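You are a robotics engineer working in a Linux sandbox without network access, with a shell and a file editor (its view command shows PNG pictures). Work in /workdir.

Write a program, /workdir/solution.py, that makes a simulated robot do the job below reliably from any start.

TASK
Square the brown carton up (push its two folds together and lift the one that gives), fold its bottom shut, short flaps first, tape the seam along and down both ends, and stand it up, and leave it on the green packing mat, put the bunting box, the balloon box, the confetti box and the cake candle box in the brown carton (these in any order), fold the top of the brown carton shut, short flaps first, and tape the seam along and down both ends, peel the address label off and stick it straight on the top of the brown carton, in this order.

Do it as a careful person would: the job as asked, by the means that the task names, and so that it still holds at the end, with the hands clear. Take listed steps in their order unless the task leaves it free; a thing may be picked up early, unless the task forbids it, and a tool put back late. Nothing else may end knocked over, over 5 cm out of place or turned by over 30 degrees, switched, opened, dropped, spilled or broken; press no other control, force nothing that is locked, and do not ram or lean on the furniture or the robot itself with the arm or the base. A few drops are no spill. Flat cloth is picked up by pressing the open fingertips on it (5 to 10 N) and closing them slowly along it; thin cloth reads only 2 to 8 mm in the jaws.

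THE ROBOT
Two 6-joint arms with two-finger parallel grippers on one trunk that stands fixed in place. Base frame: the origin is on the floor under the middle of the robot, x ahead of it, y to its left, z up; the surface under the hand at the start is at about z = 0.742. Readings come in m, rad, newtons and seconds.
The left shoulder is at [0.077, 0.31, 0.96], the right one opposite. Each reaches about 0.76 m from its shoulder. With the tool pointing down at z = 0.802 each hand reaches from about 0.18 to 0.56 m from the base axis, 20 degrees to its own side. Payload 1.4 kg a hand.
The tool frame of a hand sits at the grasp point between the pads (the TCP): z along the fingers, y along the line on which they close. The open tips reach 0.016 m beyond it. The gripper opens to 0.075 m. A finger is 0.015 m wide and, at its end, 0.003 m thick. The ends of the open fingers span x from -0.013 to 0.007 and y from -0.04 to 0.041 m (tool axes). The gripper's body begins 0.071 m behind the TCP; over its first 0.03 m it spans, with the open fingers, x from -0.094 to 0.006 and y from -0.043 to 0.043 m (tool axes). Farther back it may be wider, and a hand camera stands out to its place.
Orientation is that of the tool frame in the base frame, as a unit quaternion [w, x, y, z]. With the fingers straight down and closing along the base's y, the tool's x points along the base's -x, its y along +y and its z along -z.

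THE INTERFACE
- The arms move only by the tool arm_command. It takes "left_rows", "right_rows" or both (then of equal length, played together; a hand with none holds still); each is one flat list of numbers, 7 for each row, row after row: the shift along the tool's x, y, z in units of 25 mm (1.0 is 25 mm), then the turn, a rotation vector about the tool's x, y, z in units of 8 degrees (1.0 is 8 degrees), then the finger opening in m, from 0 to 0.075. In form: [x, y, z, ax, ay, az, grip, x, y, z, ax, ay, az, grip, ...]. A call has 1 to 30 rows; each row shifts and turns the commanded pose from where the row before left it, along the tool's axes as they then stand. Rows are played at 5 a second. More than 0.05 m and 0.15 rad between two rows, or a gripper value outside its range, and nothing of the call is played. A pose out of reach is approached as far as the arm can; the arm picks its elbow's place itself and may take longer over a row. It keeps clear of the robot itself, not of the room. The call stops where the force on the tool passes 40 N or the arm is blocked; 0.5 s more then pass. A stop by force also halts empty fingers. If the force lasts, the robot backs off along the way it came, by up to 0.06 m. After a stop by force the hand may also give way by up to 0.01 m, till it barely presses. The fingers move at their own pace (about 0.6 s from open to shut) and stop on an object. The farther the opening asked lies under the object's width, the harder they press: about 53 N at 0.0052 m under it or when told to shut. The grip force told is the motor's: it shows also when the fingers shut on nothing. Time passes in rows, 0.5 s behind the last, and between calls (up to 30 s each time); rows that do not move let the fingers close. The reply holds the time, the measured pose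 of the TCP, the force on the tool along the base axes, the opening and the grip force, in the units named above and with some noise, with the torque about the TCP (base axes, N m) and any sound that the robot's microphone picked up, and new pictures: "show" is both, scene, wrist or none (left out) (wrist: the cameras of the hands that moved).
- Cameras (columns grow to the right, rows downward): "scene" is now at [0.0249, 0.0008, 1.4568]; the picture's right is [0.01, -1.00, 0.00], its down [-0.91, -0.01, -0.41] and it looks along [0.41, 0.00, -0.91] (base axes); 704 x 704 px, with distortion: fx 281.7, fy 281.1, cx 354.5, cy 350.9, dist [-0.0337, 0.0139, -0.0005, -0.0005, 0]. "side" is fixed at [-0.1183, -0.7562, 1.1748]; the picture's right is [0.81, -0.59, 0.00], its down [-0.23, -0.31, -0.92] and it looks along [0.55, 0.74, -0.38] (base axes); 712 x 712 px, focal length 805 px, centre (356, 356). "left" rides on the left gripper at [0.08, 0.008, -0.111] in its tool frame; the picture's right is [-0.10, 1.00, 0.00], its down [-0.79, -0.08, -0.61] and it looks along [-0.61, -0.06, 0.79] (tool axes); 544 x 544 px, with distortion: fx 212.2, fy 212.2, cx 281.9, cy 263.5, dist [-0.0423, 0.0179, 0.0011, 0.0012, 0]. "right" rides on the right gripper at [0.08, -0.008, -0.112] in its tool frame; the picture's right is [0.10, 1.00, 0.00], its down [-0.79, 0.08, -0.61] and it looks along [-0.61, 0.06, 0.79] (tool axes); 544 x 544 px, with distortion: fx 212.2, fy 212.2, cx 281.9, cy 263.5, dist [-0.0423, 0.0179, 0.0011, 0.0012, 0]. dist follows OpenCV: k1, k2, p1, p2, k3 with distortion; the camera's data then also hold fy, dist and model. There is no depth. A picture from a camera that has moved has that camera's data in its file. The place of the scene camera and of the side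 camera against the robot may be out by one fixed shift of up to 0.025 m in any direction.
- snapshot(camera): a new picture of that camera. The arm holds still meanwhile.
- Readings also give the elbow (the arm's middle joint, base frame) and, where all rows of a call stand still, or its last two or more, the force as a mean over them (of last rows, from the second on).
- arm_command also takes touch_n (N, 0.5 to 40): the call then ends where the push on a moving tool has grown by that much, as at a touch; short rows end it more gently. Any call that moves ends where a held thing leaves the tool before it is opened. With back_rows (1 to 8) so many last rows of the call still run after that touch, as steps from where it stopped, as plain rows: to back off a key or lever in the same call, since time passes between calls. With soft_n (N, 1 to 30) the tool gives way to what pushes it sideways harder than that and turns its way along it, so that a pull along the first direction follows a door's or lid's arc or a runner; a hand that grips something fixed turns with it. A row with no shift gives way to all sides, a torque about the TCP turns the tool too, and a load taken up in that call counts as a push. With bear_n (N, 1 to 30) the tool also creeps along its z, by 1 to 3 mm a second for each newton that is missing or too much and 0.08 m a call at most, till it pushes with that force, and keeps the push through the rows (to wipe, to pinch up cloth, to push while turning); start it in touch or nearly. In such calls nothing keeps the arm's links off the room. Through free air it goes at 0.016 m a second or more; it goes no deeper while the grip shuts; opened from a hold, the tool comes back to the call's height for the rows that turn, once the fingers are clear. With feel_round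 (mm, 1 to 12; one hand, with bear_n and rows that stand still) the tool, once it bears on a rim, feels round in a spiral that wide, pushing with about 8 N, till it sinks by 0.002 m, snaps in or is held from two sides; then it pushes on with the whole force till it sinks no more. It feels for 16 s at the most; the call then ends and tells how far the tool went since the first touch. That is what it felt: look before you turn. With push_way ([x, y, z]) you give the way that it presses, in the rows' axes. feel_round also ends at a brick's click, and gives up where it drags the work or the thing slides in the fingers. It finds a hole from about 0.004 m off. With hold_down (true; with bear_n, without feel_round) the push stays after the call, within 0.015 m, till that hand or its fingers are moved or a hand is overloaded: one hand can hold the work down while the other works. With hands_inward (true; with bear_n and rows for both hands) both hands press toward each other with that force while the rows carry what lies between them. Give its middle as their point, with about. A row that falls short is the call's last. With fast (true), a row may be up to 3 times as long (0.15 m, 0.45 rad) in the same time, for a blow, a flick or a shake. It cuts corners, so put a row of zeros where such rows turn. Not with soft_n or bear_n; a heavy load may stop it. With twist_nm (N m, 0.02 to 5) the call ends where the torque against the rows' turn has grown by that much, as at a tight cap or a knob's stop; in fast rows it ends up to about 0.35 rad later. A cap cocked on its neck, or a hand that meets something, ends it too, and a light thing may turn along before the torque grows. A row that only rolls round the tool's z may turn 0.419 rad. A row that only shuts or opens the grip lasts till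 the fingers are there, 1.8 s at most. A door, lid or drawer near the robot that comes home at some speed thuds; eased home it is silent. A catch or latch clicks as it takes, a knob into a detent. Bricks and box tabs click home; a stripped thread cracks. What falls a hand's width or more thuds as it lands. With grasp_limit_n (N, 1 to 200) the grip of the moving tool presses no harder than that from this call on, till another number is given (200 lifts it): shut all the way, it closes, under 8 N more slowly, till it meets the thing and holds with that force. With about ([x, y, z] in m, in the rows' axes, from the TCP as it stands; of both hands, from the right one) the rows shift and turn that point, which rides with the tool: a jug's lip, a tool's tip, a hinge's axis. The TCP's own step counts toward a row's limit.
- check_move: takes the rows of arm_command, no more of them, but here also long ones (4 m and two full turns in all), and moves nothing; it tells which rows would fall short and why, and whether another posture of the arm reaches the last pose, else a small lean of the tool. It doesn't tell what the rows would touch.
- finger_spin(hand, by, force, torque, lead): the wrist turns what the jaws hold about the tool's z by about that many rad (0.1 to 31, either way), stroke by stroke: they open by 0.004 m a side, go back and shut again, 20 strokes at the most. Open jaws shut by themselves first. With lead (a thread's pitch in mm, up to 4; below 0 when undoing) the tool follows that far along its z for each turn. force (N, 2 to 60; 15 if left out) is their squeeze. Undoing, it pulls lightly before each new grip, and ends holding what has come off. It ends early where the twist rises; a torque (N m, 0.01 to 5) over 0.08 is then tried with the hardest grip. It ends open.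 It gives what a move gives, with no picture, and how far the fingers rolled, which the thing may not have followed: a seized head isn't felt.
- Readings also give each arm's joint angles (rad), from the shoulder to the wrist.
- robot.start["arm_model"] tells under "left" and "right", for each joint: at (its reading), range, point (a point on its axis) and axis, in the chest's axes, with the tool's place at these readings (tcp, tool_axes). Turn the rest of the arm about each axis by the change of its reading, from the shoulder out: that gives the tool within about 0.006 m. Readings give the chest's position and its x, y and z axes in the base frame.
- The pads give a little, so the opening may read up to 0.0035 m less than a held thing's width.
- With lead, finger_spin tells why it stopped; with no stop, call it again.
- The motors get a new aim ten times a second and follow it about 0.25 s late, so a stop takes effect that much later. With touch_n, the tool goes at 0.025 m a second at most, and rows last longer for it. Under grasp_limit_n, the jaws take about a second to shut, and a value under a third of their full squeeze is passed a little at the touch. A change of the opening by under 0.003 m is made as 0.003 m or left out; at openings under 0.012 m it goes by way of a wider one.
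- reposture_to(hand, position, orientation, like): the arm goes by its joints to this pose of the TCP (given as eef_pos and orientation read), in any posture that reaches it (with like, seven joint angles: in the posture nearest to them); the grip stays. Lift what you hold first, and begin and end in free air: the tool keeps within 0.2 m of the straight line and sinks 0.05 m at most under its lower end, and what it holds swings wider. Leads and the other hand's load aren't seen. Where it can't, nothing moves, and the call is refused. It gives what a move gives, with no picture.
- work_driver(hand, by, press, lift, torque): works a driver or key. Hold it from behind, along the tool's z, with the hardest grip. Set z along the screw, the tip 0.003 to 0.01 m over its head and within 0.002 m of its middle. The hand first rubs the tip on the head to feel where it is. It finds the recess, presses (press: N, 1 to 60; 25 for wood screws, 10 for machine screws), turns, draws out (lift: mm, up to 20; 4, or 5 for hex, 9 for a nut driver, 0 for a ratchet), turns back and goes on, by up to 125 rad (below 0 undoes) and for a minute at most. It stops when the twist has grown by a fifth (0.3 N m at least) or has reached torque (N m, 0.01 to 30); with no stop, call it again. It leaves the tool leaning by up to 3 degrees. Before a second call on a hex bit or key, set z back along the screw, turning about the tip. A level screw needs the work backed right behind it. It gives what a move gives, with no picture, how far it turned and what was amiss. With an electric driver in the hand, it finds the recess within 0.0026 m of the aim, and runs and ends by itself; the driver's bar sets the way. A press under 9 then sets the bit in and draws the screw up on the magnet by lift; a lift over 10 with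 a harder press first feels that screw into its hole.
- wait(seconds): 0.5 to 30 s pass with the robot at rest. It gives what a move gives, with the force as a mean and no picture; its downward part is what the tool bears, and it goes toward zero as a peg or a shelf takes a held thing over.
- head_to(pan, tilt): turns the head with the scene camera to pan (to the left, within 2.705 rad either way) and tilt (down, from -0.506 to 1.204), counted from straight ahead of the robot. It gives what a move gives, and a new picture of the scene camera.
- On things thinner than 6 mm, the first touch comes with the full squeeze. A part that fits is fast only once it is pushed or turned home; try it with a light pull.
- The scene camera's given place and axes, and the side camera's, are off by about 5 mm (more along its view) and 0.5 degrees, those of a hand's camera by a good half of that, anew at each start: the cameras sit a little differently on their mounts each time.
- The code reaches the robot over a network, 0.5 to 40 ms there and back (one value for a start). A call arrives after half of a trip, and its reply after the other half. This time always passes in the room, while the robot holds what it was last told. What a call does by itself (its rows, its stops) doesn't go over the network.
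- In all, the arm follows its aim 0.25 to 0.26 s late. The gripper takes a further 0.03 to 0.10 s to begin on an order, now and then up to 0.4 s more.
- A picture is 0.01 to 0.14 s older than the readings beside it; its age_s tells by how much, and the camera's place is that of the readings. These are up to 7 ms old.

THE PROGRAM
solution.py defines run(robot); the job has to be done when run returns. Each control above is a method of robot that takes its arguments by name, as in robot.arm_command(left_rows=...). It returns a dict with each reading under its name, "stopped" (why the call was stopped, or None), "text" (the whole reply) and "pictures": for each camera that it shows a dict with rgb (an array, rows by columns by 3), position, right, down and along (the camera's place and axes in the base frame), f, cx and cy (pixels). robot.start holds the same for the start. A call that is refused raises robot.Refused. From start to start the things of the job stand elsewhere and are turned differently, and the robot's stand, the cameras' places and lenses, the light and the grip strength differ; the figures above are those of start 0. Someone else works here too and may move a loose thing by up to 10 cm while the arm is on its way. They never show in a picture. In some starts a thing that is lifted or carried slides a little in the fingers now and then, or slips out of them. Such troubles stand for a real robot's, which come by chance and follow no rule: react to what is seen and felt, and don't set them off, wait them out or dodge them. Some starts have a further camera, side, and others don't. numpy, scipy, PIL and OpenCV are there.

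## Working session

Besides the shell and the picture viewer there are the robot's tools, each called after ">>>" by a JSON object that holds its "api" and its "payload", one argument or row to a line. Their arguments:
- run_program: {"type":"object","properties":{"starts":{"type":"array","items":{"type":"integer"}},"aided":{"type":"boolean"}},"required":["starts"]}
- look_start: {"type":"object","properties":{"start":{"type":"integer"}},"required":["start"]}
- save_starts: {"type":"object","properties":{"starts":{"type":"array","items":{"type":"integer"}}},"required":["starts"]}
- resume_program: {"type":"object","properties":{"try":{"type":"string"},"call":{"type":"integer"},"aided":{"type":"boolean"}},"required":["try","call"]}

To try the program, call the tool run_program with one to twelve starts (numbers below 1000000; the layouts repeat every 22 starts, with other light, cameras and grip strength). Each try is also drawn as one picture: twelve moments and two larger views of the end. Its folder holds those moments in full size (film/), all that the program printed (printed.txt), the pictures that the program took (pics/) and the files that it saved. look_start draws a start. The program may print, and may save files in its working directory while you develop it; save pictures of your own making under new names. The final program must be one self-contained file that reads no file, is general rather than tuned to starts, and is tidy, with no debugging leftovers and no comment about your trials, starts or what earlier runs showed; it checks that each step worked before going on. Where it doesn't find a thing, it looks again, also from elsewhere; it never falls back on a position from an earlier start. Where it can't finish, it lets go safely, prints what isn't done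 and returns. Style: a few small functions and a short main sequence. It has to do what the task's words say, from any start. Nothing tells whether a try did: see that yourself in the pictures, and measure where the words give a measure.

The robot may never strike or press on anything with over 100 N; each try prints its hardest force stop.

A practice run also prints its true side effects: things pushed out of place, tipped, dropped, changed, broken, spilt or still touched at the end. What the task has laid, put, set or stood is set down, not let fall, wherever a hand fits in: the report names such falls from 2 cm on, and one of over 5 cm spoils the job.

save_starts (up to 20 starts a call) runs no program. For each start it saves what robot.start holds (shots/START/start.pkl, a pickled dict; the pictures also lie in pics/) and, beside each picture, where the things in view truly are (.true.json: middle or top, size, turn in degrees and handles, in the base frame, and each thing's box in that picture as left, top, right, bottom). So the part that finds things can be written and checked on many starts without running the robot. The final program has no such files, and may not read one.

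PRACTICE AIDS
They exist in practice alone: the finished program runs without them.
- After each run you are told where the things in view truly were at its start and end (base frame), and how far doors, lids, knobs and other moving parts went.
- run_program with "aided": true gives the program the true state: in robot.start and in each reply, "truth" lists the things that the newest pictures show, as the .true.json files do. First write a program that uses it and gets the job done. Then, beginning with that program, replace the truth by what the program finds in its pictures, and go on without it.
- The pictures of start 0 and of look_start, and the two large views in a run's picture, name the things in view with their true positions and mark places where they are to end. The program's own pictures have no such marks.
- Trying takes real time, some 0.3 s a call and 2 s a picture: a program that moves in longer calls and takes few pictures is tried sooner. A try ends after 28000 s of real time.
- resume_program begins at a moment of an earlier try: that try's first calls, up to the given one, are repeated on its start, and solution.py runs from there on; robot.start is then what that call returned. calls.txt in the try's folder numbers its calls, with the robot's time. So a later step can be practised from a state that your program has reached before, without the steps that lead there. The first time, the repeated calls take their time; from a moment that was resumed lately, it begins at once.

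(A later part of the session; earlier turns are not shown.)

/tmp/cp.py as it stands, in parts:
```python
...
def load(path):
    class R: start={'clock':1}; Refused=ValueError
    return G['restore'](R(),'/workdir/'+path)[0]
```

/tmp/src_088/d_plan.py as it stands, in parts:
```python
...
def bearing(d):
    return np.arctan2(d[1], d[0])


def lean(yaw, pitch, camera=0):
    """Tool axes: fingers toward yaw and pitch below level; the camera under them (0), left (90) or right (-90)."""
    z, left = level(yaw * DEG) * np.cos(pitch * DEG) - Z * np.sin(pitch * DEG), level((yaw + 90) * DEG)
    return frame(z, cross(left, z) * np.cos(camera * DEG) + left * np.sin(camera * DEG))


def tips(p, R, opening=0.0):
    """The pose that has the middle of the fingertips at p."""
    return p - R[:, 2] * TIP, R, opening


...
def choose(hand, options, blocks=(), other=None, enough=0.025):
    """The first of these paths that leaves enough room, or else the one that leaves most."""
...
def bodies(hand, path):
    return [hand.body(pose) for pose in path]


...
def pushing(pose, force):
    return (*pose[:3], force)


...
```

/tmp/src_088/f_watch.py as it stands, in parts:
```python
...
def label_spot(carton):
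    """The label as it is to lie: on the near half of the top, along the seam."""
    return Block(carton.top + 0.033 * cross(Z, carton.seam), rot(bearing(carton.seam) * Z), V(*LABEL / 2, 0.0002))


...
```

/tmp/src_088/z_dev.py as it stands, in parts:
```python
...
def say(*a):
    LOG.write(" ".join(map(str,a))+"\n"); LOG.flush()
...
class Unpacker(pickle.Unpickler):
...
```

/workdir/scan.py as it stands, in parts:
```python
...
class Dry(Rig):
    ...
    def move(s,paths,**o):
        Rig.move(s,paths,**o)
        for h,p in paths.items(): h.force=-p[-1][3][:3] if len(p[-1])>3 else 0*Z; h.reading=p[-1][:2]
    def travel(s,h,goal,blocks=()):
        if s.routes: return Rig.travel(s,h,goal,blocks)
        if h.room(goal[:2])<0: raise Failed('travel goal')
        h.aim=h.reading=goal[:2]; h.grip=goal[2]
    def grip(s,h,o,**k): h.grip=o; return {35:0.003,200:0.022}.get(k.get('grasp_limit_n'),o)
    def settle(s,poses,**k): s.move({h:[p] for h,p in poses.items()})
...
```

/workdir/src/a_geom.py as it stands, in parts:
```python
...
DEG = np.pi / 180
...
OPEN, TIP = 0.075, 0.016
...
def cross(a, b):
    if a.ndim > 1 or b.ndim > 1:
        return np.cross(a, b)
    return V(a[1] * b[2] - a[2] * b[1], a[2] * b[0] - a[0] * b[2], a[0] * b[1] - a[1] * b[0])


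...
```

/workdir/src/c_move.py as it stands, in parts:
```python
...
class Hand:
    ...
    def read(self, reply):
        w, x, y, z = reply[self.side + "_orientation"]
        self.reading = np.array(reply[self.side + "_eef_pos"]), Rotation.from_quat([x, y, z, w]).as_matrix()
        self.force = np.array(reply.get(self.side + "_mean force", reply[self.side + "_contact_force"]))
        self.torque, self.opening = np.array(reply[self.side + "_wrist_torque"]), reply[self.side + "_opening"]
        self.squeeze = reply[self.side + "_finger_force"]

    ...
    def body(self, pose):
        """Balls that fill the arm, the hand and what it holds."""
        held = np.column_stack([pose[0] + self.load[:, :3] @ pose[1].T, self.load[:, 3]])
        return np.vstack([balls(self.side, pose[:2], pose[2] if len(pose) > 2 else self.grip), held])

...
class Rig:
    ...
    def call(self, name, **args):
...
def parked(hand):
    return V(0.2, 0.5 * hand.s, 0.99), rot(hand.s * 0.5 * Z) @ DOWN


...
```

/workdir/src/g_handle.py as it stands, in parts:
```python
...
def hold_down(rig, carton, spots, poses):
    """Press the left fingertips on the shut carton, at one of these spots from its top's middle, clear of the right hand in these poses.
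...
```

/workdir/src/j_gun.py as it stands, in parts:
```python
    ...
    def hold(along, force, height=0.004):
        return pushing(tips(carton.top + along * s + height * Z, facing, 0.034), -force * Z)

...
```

```bash
cd /workdir && cat /tmp/cp.py; cat > /tmp/lab.py <<'E'
exec(open('/tmp/cp.py').read())
import glob
for d in sorted(glob.glob('runs/090_start*')):
    cps=sorted(glob.glob(d+'/cp_*.pkl'))
    log=open(d+'/log.txt').read().split('\n')
    ls=[l for l in log if l.startswith('   label 0') or 'laid' in l or 'away' in l]
    if not ls: continue
    _print(d, [l[:60] for l in ls])
    st=Unpacker(open(cps[-1],'rb')).load()
    for k,t in st['truth'].items():
        if 'label' in k and 'feeder' not in k: _print('   ',{a:b for a,b in t.items() if a not in('box',)})
    c=st['rig']['carton']; _print('    spot',label_spot(c).p-st['rig']['off'], 'top',c.top-st['rig']['off'], bearing(c.seam)/DEG)
E
python3 /tmp/lab.py; grep -n "label" src/f_see.py src/f_watch.py src/e_carton.py
```

```text
import sys,pickle
sys.path.insert(0,'/workdir')
import os; os.makedirs('/tmp/dry',exist_ok=True); os.chdir('/tmp/dry')
G={}; exec(compile(open('/workdir/solution.py').read(),'solution.py','exec'),G); globals().update(G)
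def load(path):
    class R: start={'clock':1}; Refused=ValueError
    return G['restore'](R(),'/workdir/'+path)[0]
src/f_see.py:156:def label_on(feeder):
src/f_see.py:161:    """The label feeder, its x along the label from the end that stands out, or None."""
src/f_see.py:162:    return find_block(view, "dark", FEEDER, zone, np.arange(-180, 180, 4), lambda feeder: [label_on(feeder)])
src/f_watch.py:89:        cv2.fillConvexPoly(unknown, cv2.convexHull(view.cam.pixel(label_spot(rig.carton).points(CORNERS * 1.2)).astype(np.int32)), 1)
src/f_watch.py:124:def label_spot(carton):
src/f_watch.py:125:    """The label as it is to lie: on the near half of the top, along the seam."""
src/f_watch.py:129:def shows_label(view, label):
src/f_watch.py:131:    uv = view.cam.pixel(label.points(np.array(list(product(np.linspace(-0.3, 0.8, 12), np.linspace(-0.8, 0.8, 9), [0])))))
src/f_watch.py:133:    say('   label share %.2f' % white.mean())  # DEV
```

```bash
cd /workdir && sed -n 640,670p runs/090_start24/trace.txt | cut -c1-220; sed -n 600,631p runs/090_start27/trace.txt | cut -c1-220
```

```text
640 0s label/head_view snapshot scene 
641 1400s put_label/peel/travel rows18 | L tip [604 276 835] f [-2  0  1] o 0.0300 
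642 1400s put_label/peel/settle rows2 | L tip [604 276 835] f [-2  1  0] o 0.0300 
643 1401s put_label/peel/settle rows2 | L tip [606 275 837] f [0 0 1] o 0.0300 
644 1402s put_label/peel/settle rows2 | L tip [604 275 835] f [0 0 0] o 0.0300 
645 1403s put_label/peel/settle rows2 | L tip [605 276 835] f [-1  0  0] o 0.0300 
646 1405s label/put_label/peel rows5 | L tip [633 294 816] f [-1  0  1] o 0.0300 
647 1406s put_label/peel/grip rows2 | L tip [637 295 826] f [-2 -1  4] o 0.0000 
648 1410s label/put_label/peel rows17 | L tip [655 306 954] f [ 0  0 -1] o 0.0000 
649 0s put_label/peel/tell snapshot side 
650 0s put_label/peel/tell snapshot scene 
651 1414s put_label/stick/travel rows17 | L tip [426 -43 939] f [0 0 1] o 0.0000 
652 1415s put_label/stick/settle rows2 | L tip [425 -44 939] f [0 0 1] o 0.0000 
653 1419s label/put_label/stick rows17 | L tip [419 -23 857] f [ 1 -1  2] o 0.0000 
654 0s put_label/stick/tell snapshot side 
655 0s put_label/stick/tell snapshot scene 
656 1424s put_label/stick/travel rows18 | R tip [433 -75 875] f [2 1 0] o 0.0498 
657 1428s label/put_label/stick rows17 | R tip [434 -76 851] f [ 0 -1  9] o 0.0496 
658 1429s put_label/stick/grip rows2 | L tip [420 -23 859] f [-2  2  4] o 0.0118 
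659 1431s label/put_label/stick rows9 | L tip [408  22 881] f [ 1 -1 -1] o 0.0120 
660 0s put_label/stick/tell snapshot side 
661 0s put_label/stick/tell snapshot scene 
662 1435s stick/hold_down/travel rows17 | L tip [477  42 890] f [-1  1  0] o 0.0000 
663 1438s put_label/stick/hold_down rows13 | L tip [469  44 840] f [ 1  0 21] o 0.0000 
664 1445s label/put_label/stick rows30 | R tip [428 -56 858] f [2 1 0] o 0.0158 
665 1450s label/put_label/stick rows23 | R tip [ 442 -111  885] f [ 1  0 -1] o 0.0158 
666 1452s label/put_label/stick rows7 | L tip [476  42 887] f [ 1 -1 -2] o 0.0000 
667 1456s park/travel rows18 | L tip [201 498 973] f [ 1 -1 -1] o 0.0000 
668 1461s park/travel rows18 | R tip [ 200 -499  971] f [1 0 0] o 0.0158 
669 0s see/head_view snapshot scene 
670 0s seen_log/true_carton/tell snapshot side 
600 0s label/head_view snapshot scene 
601 1201s put_label/peel/travel rows15 | L tip [554 298 834] f [0 1 0] o 0.0301 
602 1202s put_label/peel/settle rows2 | L tip [554 298 834] f [0 0 1] o 0.0301 
603 1203s put_label/peel/settle rows2 | L tip [559 299 837] f [-1 -1  0] o 0.0301 
604 1204s put_label/peel/settle rows2 | L tip [559 299 836] f [0 0 2] o 0.0301 
605 1205s label/put_label/peel rows5 | L tip [594 303 817] f [-1  0  0] o 0.0301 
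606 1206s put_label/peel/grip rows2 | L tip [596 302 820] f [-2  0  2] o 0.0000 
607 1210s label/put_label/peel rows17 | L tip [618 304 957] f [-1  1 -1] o 0.0000 
608 0s put_label/peel/tell snapshot side 
609 0s put_label/peel/tell snapshot scene 
610 1214s put_label/stick/travel rows13 | L tip [427 -57 950] f [-2  1  0] o 0.0000 
611 1215s put_label/stick/settle rows2 | L tip [427 -57 950] f [-1  1  1] o 0.0000 
612 1216s put_label/stick/settle rows2 | L tip [429 -57 951] f [-2  0 -1] o 0.0000 
613 1217s put_label/stick/settle rows2 | L tip [428 -58 951] f [1 1 1] o 0.0000 
614 1221s label/put_label/stick rows17 | L tip [419 -26 859] f [0 0 2] o 0.0000 
615 0s put_label/stick/tell snapshot side 
616 0s put_label/stick/tell snapshot scene 
617 1226s put_label/stick/travel rows19 | R tip [431 -79 879] f [ 0 -1  0] o 0.0498 
618 1230s label/put_label/stick rows19 | R tip [430 -81 851] f [1 0 9] o 0.0498 
619 1231s put_label/stick/grip rows2 | L tip [418 -26 858] f [0 0 0] o 0.0120 
620 1233s label/put_label/stick rows9 | L tip [408  17 884] f [ 1 -1 -1] o 0.0120 
621 0s put_label/stick/tell snapshot side 
622 0s put_label/stick/tell snapshot scene 
623 1237s stick/hold_down/travel rows13 | L tip [474  39 890] f [-2  1  0] o 0.0000 
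624 1240s put_label/stick/hold_down rows13 | L tip [466  45 840] f [ 0  0 19] o 0.0000 
625 1246s label/put_label/stick rows30 | R tip [428 -70 859] f [-2 -1  0] o 0.0158 
626 1252s label/put_label/stick rows25 | R tip [ 441 -115  885] f [-1  0 -1] o 0.0158 
627 1254s label/put_label/stick rows7 | L tip [475  42 888] f [ 0  0 -1] o 0.0000 
628 1258s park/travel rows17 | L tip [200 499 973] f [ 0  1 -1] o 0.0000 
629 1262s park/travel rows19 | R tip [ 201 -502  973] f [-1  0  0] o 0.0158 
630 0s see/head_view snapshot scene 
631 0s seen_log/true_carton/tell snapshot side 
```

```bash
cd /workdir && sed -i "s#glob.glob('runs/#glob.glob('/workdir/runs/#" /tmp/lab.py && python3 /tmp/lab.py; sed -n 150,165p src/f_see.py; sed -n 120,140p src/f_watch.py; cat src/e_carton.py | head -40
```

```text
/workdir/runs/090_start22 ['   label 0.017 [30. 20.] [-0.596  0.803 -0.   ] blk2/ball21@', '[594] laid L [ 0.414 -0.008  0.86 ] [-0. -0.  1.] R [ 0.205 ', '[600] away L [0.402 0.035 0.889] [ 1. -0. -1.] R [ 0.438 -0.']
    {'name': 'address label', 'centre': [0.432, -0.066, 0.847], 'size': [0.076, 0.114, 0.0], 'yaw': -162.0, 'tilt': 0, 'foot_top_z': [0.847, 0.847]}
    spot [ 0.436 -0.065  0.847] top [ 0.468 -0.055  0.847] 106.52307351032267
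/workdir/runs/090_start24 ['   label 0.020 [30. 16.] [-0.533  0.846  0.   ]  | J6@9 0.02', '[655] laid L [ 0.415 -0.008  0.861] [ 1. -1.  2.] R [ 0.2   ', '[661] away L [0.404 0.037 0.885] [ 1. -1. -1.] R [ 0.436 -0.']
    {'name': 'address label', 'centre': [0.459, -0.172, 0.795], 'size': [0.076, 0.114, 0.0], 'yaw': -162.0, 'tilt': 82, 'foot_top_z': [0.739, 0.852]}
    spot [ 0.436 -0.06   0.847] top [ 0.468 -0.052  0.847] 104.73223972062156
/workdir/runs/090_start26 ['   label 0.012 [ 8. 16.] [ 0.616  0.788 -0.   ]  | J6@9 0.01', '[639] laid L [0.45  0.023 0.861] [0. 0. 2.] R [ 0.201 -0.502', '[645] away L [0.439 0.067 0.887] [ 1. -0. -1.] R [ 0.469 -0.']
    {'name': 'address label', 'centre': [0.466, -0.046, 0.847], 'size': [0.076, 0.114, 0.0], 'yaw': -164.0, 'tilt': 0, 'foot_top_z': [0.846, 0.847]}
    spot [ 0.466 -0.036  0.847] top [ 0.498 -0.027  0.847] 104.88858172072229
/workdir/runs/090_start27 ['   label 0.020 [30. 25.] [ 0.065 -0.998  0.   ]  | ', '[584] laid L [ 0.414 -0.006  0.86 ] [-0.  0.  1.] R [ 0.201 ', '[590] away L [0.403 0.036 0.889] [ 0. -1. -1.] R [ 0.431 -0.', '   label 0.020 [30. 25.] [ 0.065 -0.998  0.   ]  | ', '[616] laid L [ 0.415 -0.012  0.866] [0. 0. 2.] R [ 0.201 -0.', '[622] away L [0.404 0.031 0.891] [ 1. -1. -1.] R [ 0.433 -0.']
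    {'name': 'address label', 'centre': [0.472, -0.172, 0.795], 'size': [0.076, 0.114, 0.0], 'yaw': -161.0, 'tilt': 84, 'foot_top_z': [0.738, 0.852]}
    spot [ 0.441 -0.064  0.847] top [ 0.473 -0.055  0.847] 105.46041466827653
/workdir/runs/090_start28 ['   label 0.020 [30. 25.] [-0.158 -0.987 -0.   ]  | ', '[602] laid L [ 0.423 -0.008  0.865] [-0. -0.  1.] R [ 0.2   ', '[608] away L [0.414 0.036 0.892] [ 1. -0. -1.] R [ 0.442 -0.']
    {'name': 'address label', 'centre': [0.436, -0.071, 0.847], 'size': [0.076, 0.114, 0.0], 'yaw': -167.0, 'tilt': 0, 'foot_top_z': [0.847, 0.847]}
    spot [ 0.435 -0.063  0.847] top [ 0.467 -0.055  0.847] 103.74631115971236
/workdir/runs/090_start29 ['   label 0.020 [30. 25.] [-0.161 -0.987 -0.   ]  | ', '[586] laid L [ 0.417 -0.     0.865] [-1.  1.  2.] R [ 0.2   ', '[592] away L [0.406 0.043 0.891] [ 2. -1. -1.] R [ 0.436 -0.']
    {'name': 'address label', 'centre': [0.427, -0.059, 0.847], 'size': [0.076, 0.114, 0.0], 'yaw': -165.0, 'tilt': 0, 'foot_top_z': [0.846, 0.847]}
    spot [ 0.427 -0.055  0.847] top [ 0.459 -0.047  0.847] 104.15469701424142
/workdir/runs/090_start40 ['   label 0.020 [30. 25.] [-0.064 -0.998 -0.   ]  | ', '[568] laid L [ 0.421 -0.008  0.865] [ 0. -0.  1.] R [ 0.203 ', '[574] away L [0.41  0.035 0.891] [ 1. -2. -2.] R [ 0.441 -0.']
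    {'name': 'address label', 'centre': [0.434, -0.078, 0.847], 'size': [0.076, 0.114, 0.0], 'yaw': -166.0, 'tilt': 0, 'foot_top_z': [0.846, 0.847]}
    spot [ 0.43  -0.059  0.847] top [ 0.462 -0.051  0.847] 104.54912001054501
/workdir/runs/090_start41 ['   label 0.020 [30. 25.] [-0.337 -0.941 -0.   ]  | ', '[761] laid L [ 0.417 -0.008  0.865] [ 0. -0.  2.] R [ 0.202 ', '[767] away L [0.407 0.036 0.893] [ 1. -1. -1.] R [ 0.438 -0.']
    {'name': 'address label', 'centre': [0.442, -0.067, 0.847], 'size': [0.076, 0.114, 0.0], 'yaw': -164.0, 'tilt': 0, 'foot_top_z': [0.846, 0.847]}
    spot [ 0.445 -0.063  0.847] top [ 0.477 -0.054  0.847] 105.02887824002178
/workdir/runs/090_start42 ['   label 0.020 [30. 25.] [ 0.042 -0.999 -0.   ]  | ', '[657] laid L [ 0.415 -0.008  0.864] [-1.  1.  2.] R [ 0.197 ', '[663] away L [0.403 0.036 0.892] [ 2. -1. -2.] R [ 0.429 -0.']
    {'name': 'address label', 'centre': [0.433, -0.062, 0.847], 'size': [0.076, 0.114, 0.0], 'yaw': -164.0, 'tilt': 0, 'foot_top_z': [0.847, 0.847]}
    spot [ 0.435 -0.06   0.847] top [ 0.467 -0.052  0.847] 104.79762927006726
/workdir/runs/090_start43 ['   label 0.020 [30. 25.] [-0.589 -0.808 -0.   ]  | ', '[639] laid L [ 0.423 -0.012  0.864] [ 1. -0.  2.] R [ 0.203 ', '[645] away L [0.414 0.031 0.892] [ 1. -0. -1.] R [ 0.443 -0.']
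    {'name': 'address label', 'centre': [0.442, -0.068, 0.847], 'size': [0.076, 0.114, 0.0], 'yaw': -164.0, 'tilt': 0, 'foot_top_z': [0.846, 0.847]}
    spot [ 0.441 -0.063  0.847] top [ 0.473 -0.056  0.847] 102.88263866091823
        return view.cover(votes, [block.points(CORNERS)]) + 4 * view.along_edges([block, *more(block)])

    block = Block(*best_place(view, mask, TABLE_TOP + size[2] / 2, score, yaws), size / 2)
    return block if view.agreement(mask, [block.points(CORNERS)]) > 0.5 else None


def label_on(feeder):
    return Block(feeder.points(V(-0.44, 0, 1.01)), feeder.R, V(*LABEL / 2, 0.0002))


def find_feeder(view, zone):
    """The label feeder, its x along the label from the end that stands out, or None."""
    return find_block(view, "dark", FEEDER, zone, np.arange(-180, 180, 4), lambda feeder: [label_on(feeder)])


def reds_in(view, zone):
    say('   tape', strength.T[:, ::3].ravel().round(2))  # DEV
    return (strength[:, :2].mean(1) > np.median(strength[:, 2:]) + 0.1).mean() > 0.85


def label_spot(carton):
    """The label as it is to lie: on the near half of the top, along the seam."""
    return Block(carton.top + 0.033 * cross(Z, carton.seam), rot(bearing(carton.seam) * Z), V(*LABEL / 2, 0.0002))


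def shows_label(view, label):
    """Whether it is mostly white there, but for the end that may stand out over an edge."""
    uv = view.cam.pixel(label.points(np.array(list(product(np.linspace(-0.3, 0.8, 12), np.linspace(-0.8, 0.8, 9), [0])))))
    white = (sample(view.strength, uv) < 0.17) & (sample(view.light, uv) > 0.65)
    say('   label share %.2f' % white.mean())  # DEV
    return white.mean() > 0.6


def follow_things(rig, view):
    """Find again those things on the table that no longer lie where they did, unless an arm hides them."""
    for name in [*BOXES, "gun", "feeder"]:
        if name in rig.things and view.cover((~view.bare).astype(np.float32), [rig.things[name].points(CORNERS)]) > 60:


# ---------------------------------------------------------------- the carton

LONG, WIDE, TALL, BOARD, FLAP = 0.21, 0.15, 0.101, 0.0035, 0.076
WALLS = ("front", "right", "back", "left")
BOTTOM, TOP = -1, 1
LYING = np.column_stack([-Y, X, Z])


class Carton:
    """The carton: the middle of its front wall's inside, its axes (along, bottom to top, front to back) and its folds."""

    def __init__(self, p, R, skew=2 * DEG, flaps=None):
        self.p, self.R, self.skew = np.asarray(p, float), R, skew
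        self.flaps = flaps or {(wall, end): 0.0 for wall in WALLS for end in (BOTTOM, TOP)}

    def but(self, **changes):
        other = copy.copy(self)
        other.flaps = dict(self.flaps)
        vars(other).update(changes)
        return other

    def spot(self, u, v, w):
        return self.p + self.R @ V(u, v, w)

    @property
    def middle(self):
        return self.spot(WIDE / 2 * np.cos(self.skew), 0, WIDE / 2 * np.sin(self.skew))

    @property
    def top(self):
        return self.middle + (TALL + BOARD) / 2 * Z

    def placed(self, middle, R):
        return self.but(p=middle - R @ self.R.T @ (self.middle - self.p), R=R)

    def wall(self, name):
        """The wall as a block: its x runs round the carton, its z points inward."""
        side, k = WIDE * V(np.cos(self.skew), 0, np.sin(self.skew)), WALLS.index(name)
```

```bash
cd /workdir && cat build.sh && cat > cfg.py <<'E'
RESUME=['/workdir/runs/090_start24/cp_38.pkl']; STEPS=1
def lab(rig,tag):
    T={}
    for c in ('side','scene'):
        rig.call('snapshot',camera=c); T.update(rig.robot.now)
    t=T.get('address label')
    R=rig.right.pose
    say(tag,'[%d]'%rig.robot.n,t and {k:v for k,v in t.items() if k not in('name','box','size')},'R',(R[0]+R[1][:,2]*TIP-rig.off).round(4),rig.right.force.round(0),'L',rig.left.force.round(0))
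def stick(rig, carton, lay):
    left, right = rig.hands
    s, blocks, middle = carton.seam, carton.blocks(), label_spot(carton).p
    def rub(along, opening, force=5, height=0.003):
        return pushing(tips(middle + along * s + height * Z, R, opening), -force * Z)
    def wipe(start, end, opening):
        return [rub(start, opening, 0, 0.013), rub(start, opening, 0), rub(start, opening), rub(end, opening), rub(end, opening, 0, 0.013)]
    rig.travel(left, lay[0], blocks)
    rig.settle({left: lay[0]})
    left.hold()
    rig.move({left: lay[1:-2]}, speed=0.04, rest=1)
    lab(rig,'laid')
    R = choose(right, [[tips(middle + along * s + 0.003 * Z, lean(bearing(s) / DEG - turn, pitch), 0.05) for along in (-0.015, -0.053, 0.053)]
                       for turn in (0, 20) for pitch in (50, 60, 40)], list(rig.things.values()), [*bodies(left, lay[-3:-1]), left.body(parked(left))],
               enough=0.012)[0][1]
    say('R',R[:,2],'spot',middle-rig.off)
    rig.travel(right, rub(-0.015, 0.05, 0, 0.03)[:3], blocks)
    rig.move({right: wipe(-0.015, -0.053, 0.05) + [rub(-0.015, 0.05, 0, 0.013), rub(-0.015, 0.05, 0), rub(-0.015, 0.05)]}, speed=0.05, rest=1)
    lab(rig,'first')
    rig.grip(left, 0.012)
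    rig.move({left: lay[-2:]}, speed=0.04)
    lab(rig,'away')
    wipes = [rub(-0.015, 0.05, 0, 0.013), *wipe(0.053, -0.053, 0.05), *wipe(0.053, -0.053, 0.016), rub(-0.053, 0.016, 0, 0.04)]
    release = hold_down(rig, carton, [along * s + 0.04 * cross(s, Z) for along in (0.09, 0.08)], wipes)
    lab(rig,'held')
    for n,w in enumerate(wipes):
        rig.move({right: [w]}, speed=0.05); lab(rig,'w%d'%n)
    rig.move({left: release}, speed=0.1)
    return carton
E
./build.sh
```

```text
#!/bin/bash
cd /workdir; cat src/[a-y]_*.py src/z_dev.py ${1:-e41.py} | sed '/^#CFG/r cfg.py' > solution.py; python3 -m py_compile solution.py
```

>>> {"api": "resume_program", "payload": {
  "try": "090_start24",
  "call": 639,
  "aided": true
}}

```text
start 24: the program ran to its end; ended at 1470 s after 69 calls; force stops 0; side effects: none; picture: runs/091_start24/film.png
truly, at the start (base frame, m): brown carton middle [0.521, 0.045, 0.744], turned -110.0 degrees; green packing mat top [0.485, 0.0, 0.742], turned -90.0 degrees; bunting box middle [0.385, 0.276, 0.755], turned -79.0 degrees; brown carton inside top [0.48, 0.061, 0.82], turned -110.0 degrees; balloon box middle [0.341, -0.3, 0.758], turned 180.0 degrees; confetti box middle [0.34, -0.44, 0.757], turned 169.0 degrees; cake candle box middle [0.539, 0.306, 0.751], turned 71.0 degrees; address label middle [0.678, 0.318, 0.816], turned -56.0 degrees; brown carton left bottom flap middle [0.452, 0.103, 0.75], turned to 0.0 degrees (shut 90.0, open 0.0); brown carton front bottom flap middle [0.438, 0.076, 0.744], turned to 0.0 degrees (shut 90.0, open 0.0); brown carton back bottom flap middle [0.386, -0.064, 0.753], turned to 0.0 degrees (shut 90.0, open 0.0); brown carton right bottom flap middle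 [0.379, -0.094, 0.746], turned to -0.0 degrees (shut 90.0, open 0.0); brown carton left wall middle [0.532, 0.073, 0.75], turned to 2.0 degrees (shut 90.0, open 0.0); brown carton back wall middle [0.469, -0.095, 0.753], turned to 178.0 degrees (shut 90.0, open 0.0); brown carton left top flap middle [0.612, 0.044, 0.75], turned to 0.0 degrees (shut 90.0, open 0.0); brown carton front top flap middle [0.605, 0.014, 0.744], turned to 0.0 degrees (shut 90.0, open 0.0)
truly, at the end (base frame, m): brown carton middle [0.541, -0.029, 0.794], turned -75.0 degrees; bunting box middle [0.454, -0.102, 0.764], turned -164.0 degrees; brown carton inside top [0.466, -0.049, 0.75], turned -75.0 degrees; balloon box middle [0.494, 0.015, 0.767], turned 15.0 degrees; cake candle box middle [0.522, -0.091, 0.76], turned 17.0 degrees; address label middle [0.436, -0.071, 0.847], turned -165.0 degrees; red tape gun middle [0.49, -0.426, 0.769], turned -85.0 degrees
truly, parts that move: brown carton left bottom flap turns from 90 (shut) to 0 (open) degrees: 0 at the start, 0 to 132.8 on the way, 89.7 at the end; brown carton front bottom flap turns from 90 (shut) to 0 (open) degrees: 0 at the start, -4.3 to 90.3 on the way, 90 at the end; brown carton back bottom flap turns from 90 (shut) to 0 (open) degrees: 0 at the start, -66 to 90.3 on the way, 90 at the end; brown carton right bottom flap turns from 90 (shut) to 0 (open) degrees: -0 at the start, -0 to 125.2 on the way, 89.7 at the end; brown carton left wall turns from 90 (shut) to 0 (open) degrees: 2 at the start, 2 to 135 on the way, 87.4 at the end; brown carton back wall turns from 90 (shut) to 0 (open) degrees: 178 at the start, 45 to 178 on the way, 92.6 at the end; brown carton left top flap turns from 90 (shut) to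 0 (open) degrees: 0 at the start, -0.1 to 134.7 on the way, 90 at the end; brown carton front top flap turns from 90 (shut) to 0 (open) degrees: 0 at the start, -41.3 to 90.3 on the way, 90.3 at the end
```

```bash
cd /workdir && cat runs/091_start24/log.txt | cut -c1-330; ls runs/091_start24/pics | wc -l
```

```text
resume /workdir/runs/090_start24/cp_38.pkl
== cp 38 call 639
   label share 0.00
   label share 1.00
> put_label
   label 0.020 [30. 16.] [-0.533  0.846  0.   ]  | J6@9 0.024
[650] peeled L [0.642 0.3   0.962] [ 0.  0. -1.] R [ 0.2   -0.501  0.988] [ 0. -0. -1.] C [0.541, -0.029, 0.794] y-75.0 t90 bT=90 fB=90 fT=90 lB=90 lT=90 lwall=87
laid [655] {'centre': [0.435, -0.069, 0.847], 'yaw': -165.0, 'tilt': 1, 'foot_top_z': [0.846, 0.848]} R [ 0.206 -0.499  0.972] [-1.  0.  1.] L [-2.  1.  2.]
R [-0.164  0.622 -0.766] spot [ 0.436 -0.061  0.847]
first [659] {'centre': [0.435, -0.069, 0.847], 'yaw': -165.0, 'tilt': 1, 'foot_top_z': [0.846, 0.848]} R [ 0.439 -0.075  0.85 ] [-1. -1.  9.] L [ 1. -1.  0.]
away [663] {'centre': [0.435, -0.069, 0.847], 'yaw': -165.0, 'tilt': 0, 'foot_top_z': [0.846, 0.847]} R [ 0.439 -0.075  0.85 ] [ 0. -1.  9.] L [ 0. -0. -2.]
   choose left 0.002 [ 0.579 -0.579 -0.574] [-0.406  0.406 -0.819] other@1 0.002
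held [667] {'centre': [0.435, -0.069, 0.847], 'yaw': -165.0, 'tilt': 0, 'foot_top_z': [0.846, 0.847]} R [ 0.439 -0.075  0.85 ] [ 0. -1.  8.] L [-0.  0. 21.]
w0 [670] {'centre': [0.435, -0.069, 0.847], 'yaw': -165.0, 'tilt': 0, 'foot_top_z': [0.846, 0.847]} R [ 0.439 -0.074  0.857] [-1. -0. -1.] L [ 0. -1. 21.]
w1 [673] {'centre': [0.435, -0.069, 0.847], 'yaw': -165.0, 'tilt': 0, 'foot_top_z': [0.846, 0.847]} R [ 0.422 -0.01   0.86 ] [-2. -1. -1.] L [-1. -1. 21.]
w2 [676] {'centre': [0.435, -0.069, 0.847], 'yaw': -165.0, 'tilt': 0, 'foot_top_z': [0.846, 0.847]} R [ 0.422 -0.009  0.852] [ 1. -0.  4.] L [-1.  0. 21.]
w3 [679] {'centre': [0.435, -0.069, 0.847], 'yaw': -165.0, 'tilt': 0, 'foot_top_z': [0.846, 0.847]} R [ 0.422 -0.01   0.85 ] [ 0. -2. 10.] L [ 0. -0. 21.]
w4 [682] {'centre': [0.436, -0.071, 0.847], 'yaw': -165.0, 'tilt': 0, 'foot_top_z': [0.846, 0.847]} R [ 0.448 -0.103  0.851] [-2.  4.  4.] L [-1.  0. 20.]
w5 [685] {'centre': [0.436, -0.071, 0.847], 'yaw': -165.0, 'tilt': 0, 'foot_top_z': [0.846, 0.847]} R [ 0.449 -0.109  0.858] [-0. -0. -1.] L [ 0. -0. 21.]
w6 [688] {'centre': [0.436, -0.071, 0.847], 'yaw': -165.0, 'tilt': 0, 'foot_top_z': [0.846, 0.847]} R [ 0.421 -0.009  0.861] [-2. -1. -0.] L [ 0.  0. 21.]
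w7 [691] {'centre': [0.436, -0.071, 0.847], 'yaw': -165.0, 'tilt': 0, 'foot_top_z': [0.846, 0.847]} R [ 0.421 -0.008  0.851] [ 0. -1.  2.] L [ 0.  0. 20.]
w8 [694] {'centre': [0.436, -0.071, 0.847], 'yaw': -165.0, 'tilt': 0, 'foot_top_z': [0.846, 0.847]} R [ 0.421 -0.009  0.85 ] [-0. -1.  7.] L [ 0. -0. 21.]
w9 [697] {'centre': [0.436, -0.071, 0.847], 'yaw': -165.0, 'tilt': 0, 'foot_top_z': [0.846, 0.847]} R [ 0.447 -0.104  0.851] [-1.  3.  4.] L [-0.  0. 22.]
w10 [700] {'centre': [0.436, -0.071, 0.847], 'yaw': -165.0, 'tilt': 0, 'foot_top_z': [0.846, 0.847]} R [ 0.448 -0.11   0.858] [ 1. -1. -1.] L [ 0. -0. 21.]
w11 [703] {'centre': [0.436, -0.071, 0.847], 'yaw': -165.0, 'tilt': 0, 'foot_top_z': [0.846, 0.847]} R [ 0.449 -0.111  0.885] [ 0.  1. -1.] L [ 0.  1. 21.]
[708] C [0.541, -0.029, 0.794] y-75.0 t90
     guess d [ 1 -1  0] yaw -0.2 skew 0.0 flaps [] | fit d [2 0 0] yaw -0.0 skew 0.0 flaps [] misfit 0.006
== cp 39 call 708
enough
76
```

```bash
cd /workdir && ls -la --time-style=full-iso runs/091_start24 | cut -c30-; ls runs/091_start24/pics | tail -50 | tr '\n' ' '; sed -n 636,645p runs/091_start24/calls.txt; cat runs/091_start24/pics/$(ls runs/091_start24/pics | grep json | tail -1) | head -c 600
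```

```text
4096 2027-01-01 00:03:35.495256048 +0000 .
4096 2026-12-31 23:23:39.063154971 +0000 ..
6455 1970-01-01 00:00:00.000000000 +0000 calls.txt
9936 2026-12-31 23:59:15.367245077 +0000 cp_38.pkl
0200 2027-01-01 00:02:47.746208393 +0000 cp_39.pkl
4096 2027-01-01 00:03:35.435256046 +0000 film
5905 1970-01-01 00:00:00.000000000 +0000 film.png
3137 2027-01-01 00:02:47.746529443 +0000 log.txt
4096 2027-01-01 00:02:47.639311827 +0000 pics
   0 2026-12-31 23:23:39.461375800 +0000 printed.txt
1165 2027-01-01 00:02:47.746529443 +0000 sees.pkl
2756 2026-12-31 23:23:39.079228777 +0000 solution.py
4221 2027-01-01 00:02:47.679254031 +0000 trace.txt
730_scene.json 730_scene.png 732_side.json 732_side.png 733_scene.json 733_scene.png 735_side.json 735_side.png 736_scene.json 736_scene.png 738_side.json 738_side.png 739_scene.json 739_scene.png 741_side.json 741_side.png 742_scene.json 742_scene.png 744_side.json 744_side.png 745_scene.json 745_scene.png 747_side.json 747_side.png 748_scene.json 748_scene.png 750_side.json 750_side.png 751_scene.json 751_scene.png 753_side.json 753_side.png 754_scene.json 754_scene.png 756_side.json 756_side.png 757_scene.json 757_scene.png 759_side.json 759_side.png 760_scene.json 760_scene.png 762_side.json 762_side.png 763_scene.json 763_scene.png 767_scene.json 767_scene.png 768_side.json 768_side.png 636 1392.1 s arm_command
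637 1392.1 s snapshot
638 1394.7 s snapshot
639 1394.7 s snapshot
640 1394.8 s snapshot
641 1399.7 s arm_command
642 1400.6 s arm_command
643 1401.5 s arm_command
644 1402.5 s arm_command
645 1403.4 s arm_command
{"position": [0.1582, 0.8648, 1.0788], "right": [-0.9078, -0.4193, 0.0], "down": [-0.0979, 0.212, -0.9724], "along": [0.4077, -0.8828, -0.2335], "f": 646.1, "cx": 356.0, "cy": 356.0, "age_s": 0.038}
```

```bash
cd /workdir && cat > cfg.py <<'E'
RESUME=['/workdir/runs/090_start24/cp_38.pkl']; STEPS=1
def lab(rig,tag):
    rig.call('snapshot',camera='scene'); t=rig.robot.now.get('address label')
    R=rig.right.pose
    say(tag,'[%d]'%rig.robot.n,t and {k:v for k,v in t.items() if k not in('name','box','size')},'R',(R[0]+R[1][:,2]*TIP-rig.off).round(4),rig.right.force.round(0),'L',rig.left.force.round(0))
def stick(rig, carton, lay):
    left, right = rig.hands
    s, blocks, middle = carton.seam, carton.blocks(), label_spot(carton).p
    def rub(along, opening, force=5, height=0.003):
        return pushing(tips(middle + along * s + height * Z, R, opening), -force * Z)
    def wipe(start, end, opening, force=5):
        return [rub(start, opening, 0, 0.013), rub(start, opening, 0), rub(start, opening,force), rub(end, opening,force), rub(end, opening, 0, 0.013)]
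    rig.travel(left, lay[0], blocks)
    rig.settle({left: lay[0]})
    left.hold()
    rig.move({left: lay[1:-2]}, speed=0.04, rest=1)
    lab(rig,'laid')
    R = lean(bearing(s) / DEG, 50)
    rig.grip(left, 0.012)
    rig.move({left: lay[-2:]}, speed=0.04)
    lab(rig,'away')
    release = hold_down(rig, carton, [along * s + 0.04 * cross(s, Z) for along in (0.09, 0.08)], [rub(0.053,0.05)])
    rig.travel(right, rub(-0.015, 0.05, 0, 0.03)[:3], blocks)
    lab(rig,'held')
    for tag,a,b,o,f in [('light',0.0,-0.02,0.02,0),('light back',-0.02,0.0,0.02,0),('5N',0.0,-0.02,0.02,5),('5N back',-0.02,0.0,0.02,5),('edge',0.06,0.03,0.05,5),('dab',0,0,0.05,12),('dab',-0.04,-0.04,0.05,12),('dab',0.03,0.03,0.05,12),('edge',0.06,0.02,0.05,5),('long',0.03,-0.05,0.05,5),('long',0.03,-0.05,0.016,5),('edge',0.06,0.0,0.05,5)]:
        w=wipe(a,b,o,f)
        rig.move({right: w[:-1]}, speed=0.05); F=right.force.round(0); rig.move({right: w[-1:]}, speed=0.05); lab(rig,tag+' %s'%F)
    rig.move({left: release}, speed=0.1)
    return carton
E
./build.sh
```

```text
(no output)
```

>>> {"api": "resume_program", "payload": {
  "try": "090_start24",
  "call": 639,
  "aided": true
}}

```text
start 24: the simulator could not run this start; take another
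```

```bash
cd /workdir && cat runs/092_start24/log.txt | cut -c1-330
```

```text
cat: runs/092_start24/log.txt: No such file or directory
```

```bash
cd /workdir && ls runs | tail -5; uptime; nproc
```

```text
090_start40
090_start41
090_start42
090_start43
091_start24
 01:31:13 up 21:54,  0 users,  load average: 0.00, 0.00, 0.00
2
```

>>> {"api": "resume_program", "payload": {
  "try": "090_start24",
  "call": 639,
  "aided": true
}}

```text
start 24: the program ran to its end; ended at 1491 s after 63 calls; force stops 0; side effects: post label is still touched; picture: runs/093_start24/film.png
truly, at the start (base frame, m): brown carton middle [0.521, 0.045, 0.744], turned -110.0 degrees; green packing mat top [0.485, 0.0, 0.742], turned -90.0 degrees; bunting box middle [0.385, 0.276, 0.755], turned -79.0 degrees; brown carton inside top [0.48, 0.061, 0.82], turned -110.0 degrees; balloon box middle [0.341, -0.3, 0.758], turned 180.0 degrees; confetti box middle [0.34, -0.44, 0.757], turned 169.0 degrees; cake candle box middle [0.539, 0.306, 0.751], turned 71.0 degrees; address label middle [0.678, 0.318, 0.816], turned -56.0 degrees; brown carton left bottom flap middle [0.452, 0.103, 0.75], turned to 0.0 degrees (shut 90.0, open 0.0); brown carton front bottom flap middle [0.438, 0.076, 0.744], turned to 0.0 degrees (shut 90.0, open 0.0); brown carton back bottom flap middle [0.386, -0.064, 0.753], turned to 0.0 degrees (shut 90.0, open 0.0); brown carton right bottom flap middle [0.379, -0.094, 0.746], turned to -0.0 degrees (shut 90.0, open 0.0); brown carton left wall middle [0.532, 0.073, 0.75], turned to 2.0 degrees (shut 90.0, open 0.0); brown carton back wall middle [0.469, -0.095, 0.753], turned to 178.0 degrees (shut 90.0, open 0.0); brown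 carton left top flap middle [0.612, 0.044, 0.75], turned to 0.0 degrees (shut 90.0, open 0.0); brown carton front top flap middle [0.605, 0.014, 0.744], turned to 0.0 degrees (shut 90.0, open 0.0)
truly, at the end (base frame, m): brown carton middle [0.54, -0.029, 0.794], turned -75.0 degrees; bunting box middle [0.455, -0.101, 0.764], turned -165.0 degrees; brown carton inside top [0.466, -0.049, 0.75], turned -75.0 degrees; balloon box middle [0.493, 0.015, 0.767], turned 15.0 degrees; cake candle box middle [0.522, -0.091, 0.76], turned 17.0 degrees; address label middle [0.209, 0.504, 0.93], turned 29.0 degrees; red tape gun middle [0.49, -0.426, 0.769], turned -85.0 degrees
truly, parts that move: brown carton left bottom flap turns from 90 (shut) to 0 (open) degrees: 0 at the start, 0 to 132.8 on the way, 89.7 at the end; brown carton front bottom flap turns from 90 (shut) to 0 (open) degrees: 0 at the start, -4.3 to 90.3 on the way, 90 at the end; brown carton back bottom flap turns from 90 (shut) to 0 (open) degrees: 0 at the start, -66 to 90.3 on the way, 90 at the end; brown carton right bottom flap turns from 90 (shut) to 0 (open) degrees: -0 at the start, -0 to 125.2 on the way, 89.7 at the end; brown carton left wall turns from 90 (shut) to 0 (open) degrees: 2 at the start, 2 to 135 on the way, 87.4 at the end; brown carton back wall turns from 90 (shut) to 0 (open) degrees: 178 at the start, 45 to 178 on the way, 92.6 at the end; brown carton left top flap turns from 90 (shut) to 0 (open) degrees: 0 at the start, -0.1 to 134.7 on the way, 90 at the end; brown carton front top flap turns from 90 (shut) to 0 (open) degrees: 0 at the start, -41.3 to 90.3 on the way, 90.3 at the end
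```

```bash
cd /workdir && ls runs | tail -2; cat runs/09[23]_start24/log.txt | cut -c1-330
```

```text
091_start24
093_start24
resume /workdir/runs/090_start24/cp_38.pkl
== cp 38 call 639
   label share 0.00
   label share 1.00
> put_label
   label 0.020 [30. 16.] [-0.533  0.846  0.   ]  | J6@9 0.024
[648] peeled L [0.643 0.297 0.965] [ 0. -1.  0.] R [ 0.2   -0.501  0.988] [ 0. -0.  0.] C [0.541, -0.029, 0.794] y-75.0 t90 bT=90 fB=90 fT=90 lB=90 lT=90 lwall=87
laid [654] {'centre': [0.437, -0.067, 0.847], 'yaw': -165.0, 'tilt': 1, 'foot_top_z': [0.846, 0.848]} R [ 0.206 -0.499  0.972] [ 0. -1. -1.] L [-1. -1.  2.]
away [657] {'centre': [0.426, -0.02, 0.862], 'yaw': -164.0, 'tilt': 23, 'foot_top_z': [0.839, 0.885]} R [ 0.206 -0.499  0.972] [ 1.  0. -0.] L [ 1. -2. -1.]
   choose left 0.004 [ 0.579 -0.579 -0.574] [-0.406  0.406 -0.819] other@1 0.004
held [661] {'centre': [0.53, 0.034, 0.858], 'yaw': -51.0, 'tilt': 60, 'foot_top_z': [0.825, 0.891]} R [ 0.441 -0.076  0.876] [-2. -1. -0.] L [ 4. -2. 18.]
light [-1.  1.  1.] [664] {'centre': [0.53, 0.034, 0.858], 'yaw': -51.0, 'tilt': 60, 'foot_top_z': [0.825, 0.892]} R [ 0.44  -0.078  0.856] [ 1. -1. -0.] L [ 3. -0. 19.]
light back [ 2. -8. 11.] [667] {'centre': [0.53, 0.034, 0.858], 'yaw': -51.0, 'tilt': 60, 'foot_top_z': [0.825, 0.892]} R [ 0.436 -0.063  0.856] [ 1. -0. -1.] L [ 2. -1. 19.]
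5N [-1.  2.  4.] [670] {'centre': [0.529, 0.035, 0.858], 'yaw': -51.0, 'tilt': 60, 'foot_top_z': [0.825, 0.892]} R [ 0.44  -0.077  0.857] [-0. -1. -0.] L [ 1. -0. 20.]
5N back [  1. -10.  17.] [673] {'centre': [0.529, 0.035, 0.858], 'yaw': -51.0, 'tilt': 60, 'foot_top_z': [0.825, 0.892]} R [ 0.437 -0.062  0.857] [3. 1. 0.] L [ 2. -1. 18.]
edge [-1.  3.  4.] [676] {'centre': [0.529, 0.035, 0.858], 'yaw': -50.0, 'tilt': 60, 'foot_top_z': [0.825, 0.892]} R [ 0.427 -0.029  0.858] [ 1. -0. -0.] L [ 2. -1. 19.]
dab [-2. -3. 18.] [679] {'centre': [0.528, 0.035, 0.858], 'yaw': -50.0, 'tilt': 60, 'foot_top_z': [0.825, 0.892]} R [ 0.436 -0.059  0.856] [ 1. -0. -1.] L [ 2.  0. 19.]
dab [-1. -3. 17.] [682] {'centre': [0.528, 0.035, 0.858], 'yaw': -50.0, 'tilt': 60, 'foot_top_z': [0.825, 0.892]} R [ 0.446 -0.099  0.857] [-0.  0. -1.] L [ 1.  0. 19.]
dab [ 1. -0. 17.] [685] {'centre': [0.528, 0.036, 0.858], 'yaw': -50.0, 'tilt': 60, 'foot_top_z': [0.825, 0.892]} R [ 0.427 -0.031  0.857] [ 1. -0.  1.] L [ 1.  0. 20.]
edge [-2.  4.  5.] [688] {'centre': [0.528, 0.036, 0.858], 'yaw': -50.0, 'tilt': 60, 'foot_top_z': [0.825, 0.892]} R [ 0.431 -0.038  0.856] [-0. -0. -1.] L [ 2. -0. 19.]
long [-2.  2.  4.] [691] {'centre': [0.528, 0.036, 0.858], 'yaw': -49.0, 'tilt': 60, 'foot_top_z': [0.825, 0.892]} R [ 0.449 -0.107  0.857] [-0.  0.  0.] L [ 1. -1. 20.]
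long [-2.  3.  5.] [694] {'centre': [0.528, 0.036, 0.858], 'yaw': -49.0, 'tilt': 60, 'foot_top_z': [0.825, 0.892]} R [ 0.45  -0.106  0.856] [-1.  0. -1.] L [ 1.  0. 19.]
edge [1. 4. 5.] [697] {'centre': [0.528, 0.036, 0.858], 'yaw': -49.0, 'tilt': 60, 'foot_top_z': [0.825, 0.892]} R [ 0.436 -0.058  0.855] [ 0. -1. -0.] L [ 1.  0. 19.]
[702] C [0.54, -0.029, 0.794] y-75.0 t90
     guess d [ 2 -1  0] yaw -0.0 skew 0.0 flaps [] | fit d [ 2 -1  0] yaw -0.0 skew 0.0 flaps [] misfit 0.003
== cp 39 call 702
enough
```

```bash
cd /workdir && python3 - <<'E'
s=open('cfg.py').read()
s=s.replace("""    rig.grip(left, 0.012)
    rig.move({left: lay[-2:]}, speed=0.04)
""","""    rig.travel(right, rub(-0.015, 0.05, 0, 0.03)[:3], blocks)
    rig.move({right: wipe(-0.015, -0.053, 0.05) + [rub(-0.015, 0.05, 0, 0.013), rub(-0.015, 0.05, 0), rub(-0.015, 0.05)]}, speed=0.05, rest=1)
    rig.grip(left, 0.012)
    rig.move({left: lay[-2:]}, speed=0.04)
""").replace("""    rig.travel(right, rub(-0.015, 0.05, 0, 0.03)[:3], blocks)
    lab(rig,'held')""","""    rig.move({right:[rub(-0.015, 0.05, 0, 0.013)]},speed=0.05)
    lab(rig,'held')""")
a=s.index("[('light'"); b=s.index("]:\n        w=wipe")
s=s[:a]+"[('5N',0.0,-0.02,0.02,5),('5N back',-0.02,0.0,0.02,5),('5N',0.02,-0.02,0.05,5),('edge',0.062,0.035,0.05,5),('edge',0.062,0.035,0.016,5),('dab',0,0,0.05,12),('dab',-0.04,-0.04,0.05,12),('dab',0.025,0.025,0.05,12),('edge',0.06,0.02,0.05,5),('long',0.02,-0.05,0.05,5),('long',0.02,-0.05,0.016,5),('edge',0.06,0.0,0.05,5),('edge',0.06,0.0,0.05,10)"+s[b:]
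open('cfg.py','w').write(s)
E
cat cfg.py | tail -22; ./build.sh
```

```text
        return pushing(tips(middle + along * s + height * Z, R, opening), -force * Z)
    def wipe(start, end, opening, force=5):
        return [rub(start, opening, 0, 0.013), rub(start, opening, 0), rub(start, opening,force), rub(end, opening,force), rub(end, opening, 0, 0.013)]
    rig.travel(left, lay[0], blocks)
    rig.settle({left: lay[0]})
    left.hold()
    rig.move({left: lay[1:-2]}, speed=0.04, rest=1)
    lab(rig,'laid')
    R = lean(bearing(s) / DEG, 50)
    rig.travel(right, rub(-0.015, 0.05, 0, 0.03)[:3], blocks)
    rig.move({right: wipe(-0.015, -0.053, 0.05) + [rub(-0.015, 0.05, 0, 0.013), rub(-0.015, 0.05, 0), rub(-0.015, 0.05)]}, speed=0.05, rest=1)
    rig.grip(left, 0.012)
    rig.move({left: lay[-2:]}, speed=0.04)
    lab(rig,'away')
    release = hold_down(rig, carton, [along * s + 0.04 * cross(s, Z) for along in (0.09, 0.08)], [rub(0.053,0.05)])
    rig.move({right:[rub(-0.015, 0.05, 0, 0.013)]},speed=0.05)
    lab(rig,'held')
    for tag,a,b,o,f in [('5N',0.0,-0.02,0.02,5),('5N back',-0.02,0.0,0.02,5),('5N',0.02,-0.02,0.05,5),('edge',0.062,0.035,0.05,5),('edge',0.062,0.035,0.016,5),('dab',0,0,0.05,12),('dab',-0.04,-0.04,0.05,12),('dab',0.025,0.025,0.05,12),('edge',0.06,0.02,0.05,5),('long',0.02,-0.05,0.05,5),('long',0.02,-0.05,0.016,5),('edge',0.06,0.0,0.05,5),('edge',0.06,0.0,0.05,10)]:
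        w=wipe(a,b,o,f)
        rig.move({right: w[:-1]}, speed=0.05); F=right.force.round(0); rig.move({right: w[-1:]}, speed=0.05); lab(rig,tag+' %s'%F)
    rig.move({left: release}, speed=0.1)
    return carton
```

>>> {"api": "resume_program", "payload": {
  "try": "090_start24",
  "call": 639,
  "aided": true
}}

```text
start 24: the program ran to its end; ended at 1503 s after 68 calls; force stops 0; side effects: none; picture: runs/094_start24/film.png
truly, at the start (base frame, m): brown carton middle [0.521, 0.045, 0.744], turned -110.0 degrees; green packing mat top [0.485, 0.0, 0.742], turned -90.0 degrees; bunting box middle [0.385, 0.276, 0.755], turned -79.0 degrees; brown carton inside top [0.48, 0.061, 0.82], turned -110.0 degrees; balloon box middle [0.341, -0.3, 0.758], turned 180.0 degrees; confetti box middle [0.34, -0.44, 0.757], turned 169.0 degrees; cake candle box middle [0.539, 0.306, 0.751], turned 71.0 degrees; address label middle [0.678, 0.318, 0.816], turned -56.0 degrees; brown carton left bottom flap middle [0.452, 0.103, 0.75], turned to 0.0 degrees (shut 90.0, open 0.0); brown carton front bottom flap middle [0.438, 0.076, 0.744], turned to 0.0 degrees (shut 90.0, open 0.0); brown carton back bottom flap middle [0.386, -0.064, 0.753], turned to 0.0 degrees (shut 90.0, open 0.0); brown carton right bottom flap middle [0.379, -0.094, 0.746], turned to -0.0 degrees (shut 90.0, open 0.0); brown carton left wall middle [0.532, 0.073, 0.75], turned to 2.0 degrees (shut 90.0, open 0.0); brown carton back wall middle [0.469, -0.095, 0.753], turned to 178.0 degrees (shut 90.0, open 0.0); brown carton left top flap middle [0.612, 0.044, 0.75], turned to 0.0 degrees (shut 90.0, open 0.0); brown carton front top flap middle [0.605, 0.014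, 0.744], turned to 0.0 degrees (shut 90.0, open 0.0)
truly, at the end (base frame, m): brown carton middle [0.541, -0.029, 0.794], turned -75.0 degrees; address label middle [0.463, -0.17, 0.789], turned -162.0 degrees; red tape gun middle [0.49, -0.426, 0.769], turned -85.0 degrees
truly, parts that move: brown carton left bottom flap turns from 90 (shut) to 0 (open) degrees: 0 at the start, 0 to 0 on the way, 0 at the end; brown carton front bottom flap turns from 90 (shut) to 0 (open) degrees: 0 at the start, 0 to 90 on the way, 90 at the end; brown carton back bottom flap turns from 90 (shut) to 0 (open) degrees: 0 at the start, 0 to 90 on the way, 90 at the end; brown carton right bottom flap turns from 90 (shut) to 0 (open) degrees: -0 at the start, -0 to -0 on the way, -0 at the end; brown carton left wall turns from 90 (shut) to 0 (open) degrees: 2 at the start, 2 to 87.4 on the way, 87.4 at the end; brown carton back wall turns from 90 (shut) to 0 (open) degrees: 178 at the start, 92.6 to 178 on the way, 92.6 at the end; brown carton left top flap turns from 90 (shut) to 0 (open) degrees: 0 at the start, 0 to 90 on the way, 90 at the end; brown carton front top flap turns from 90 (shut) to 0 (open) degrees: 0 at the start, 0 to 90.3 on the way, 90.3 at the end
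```

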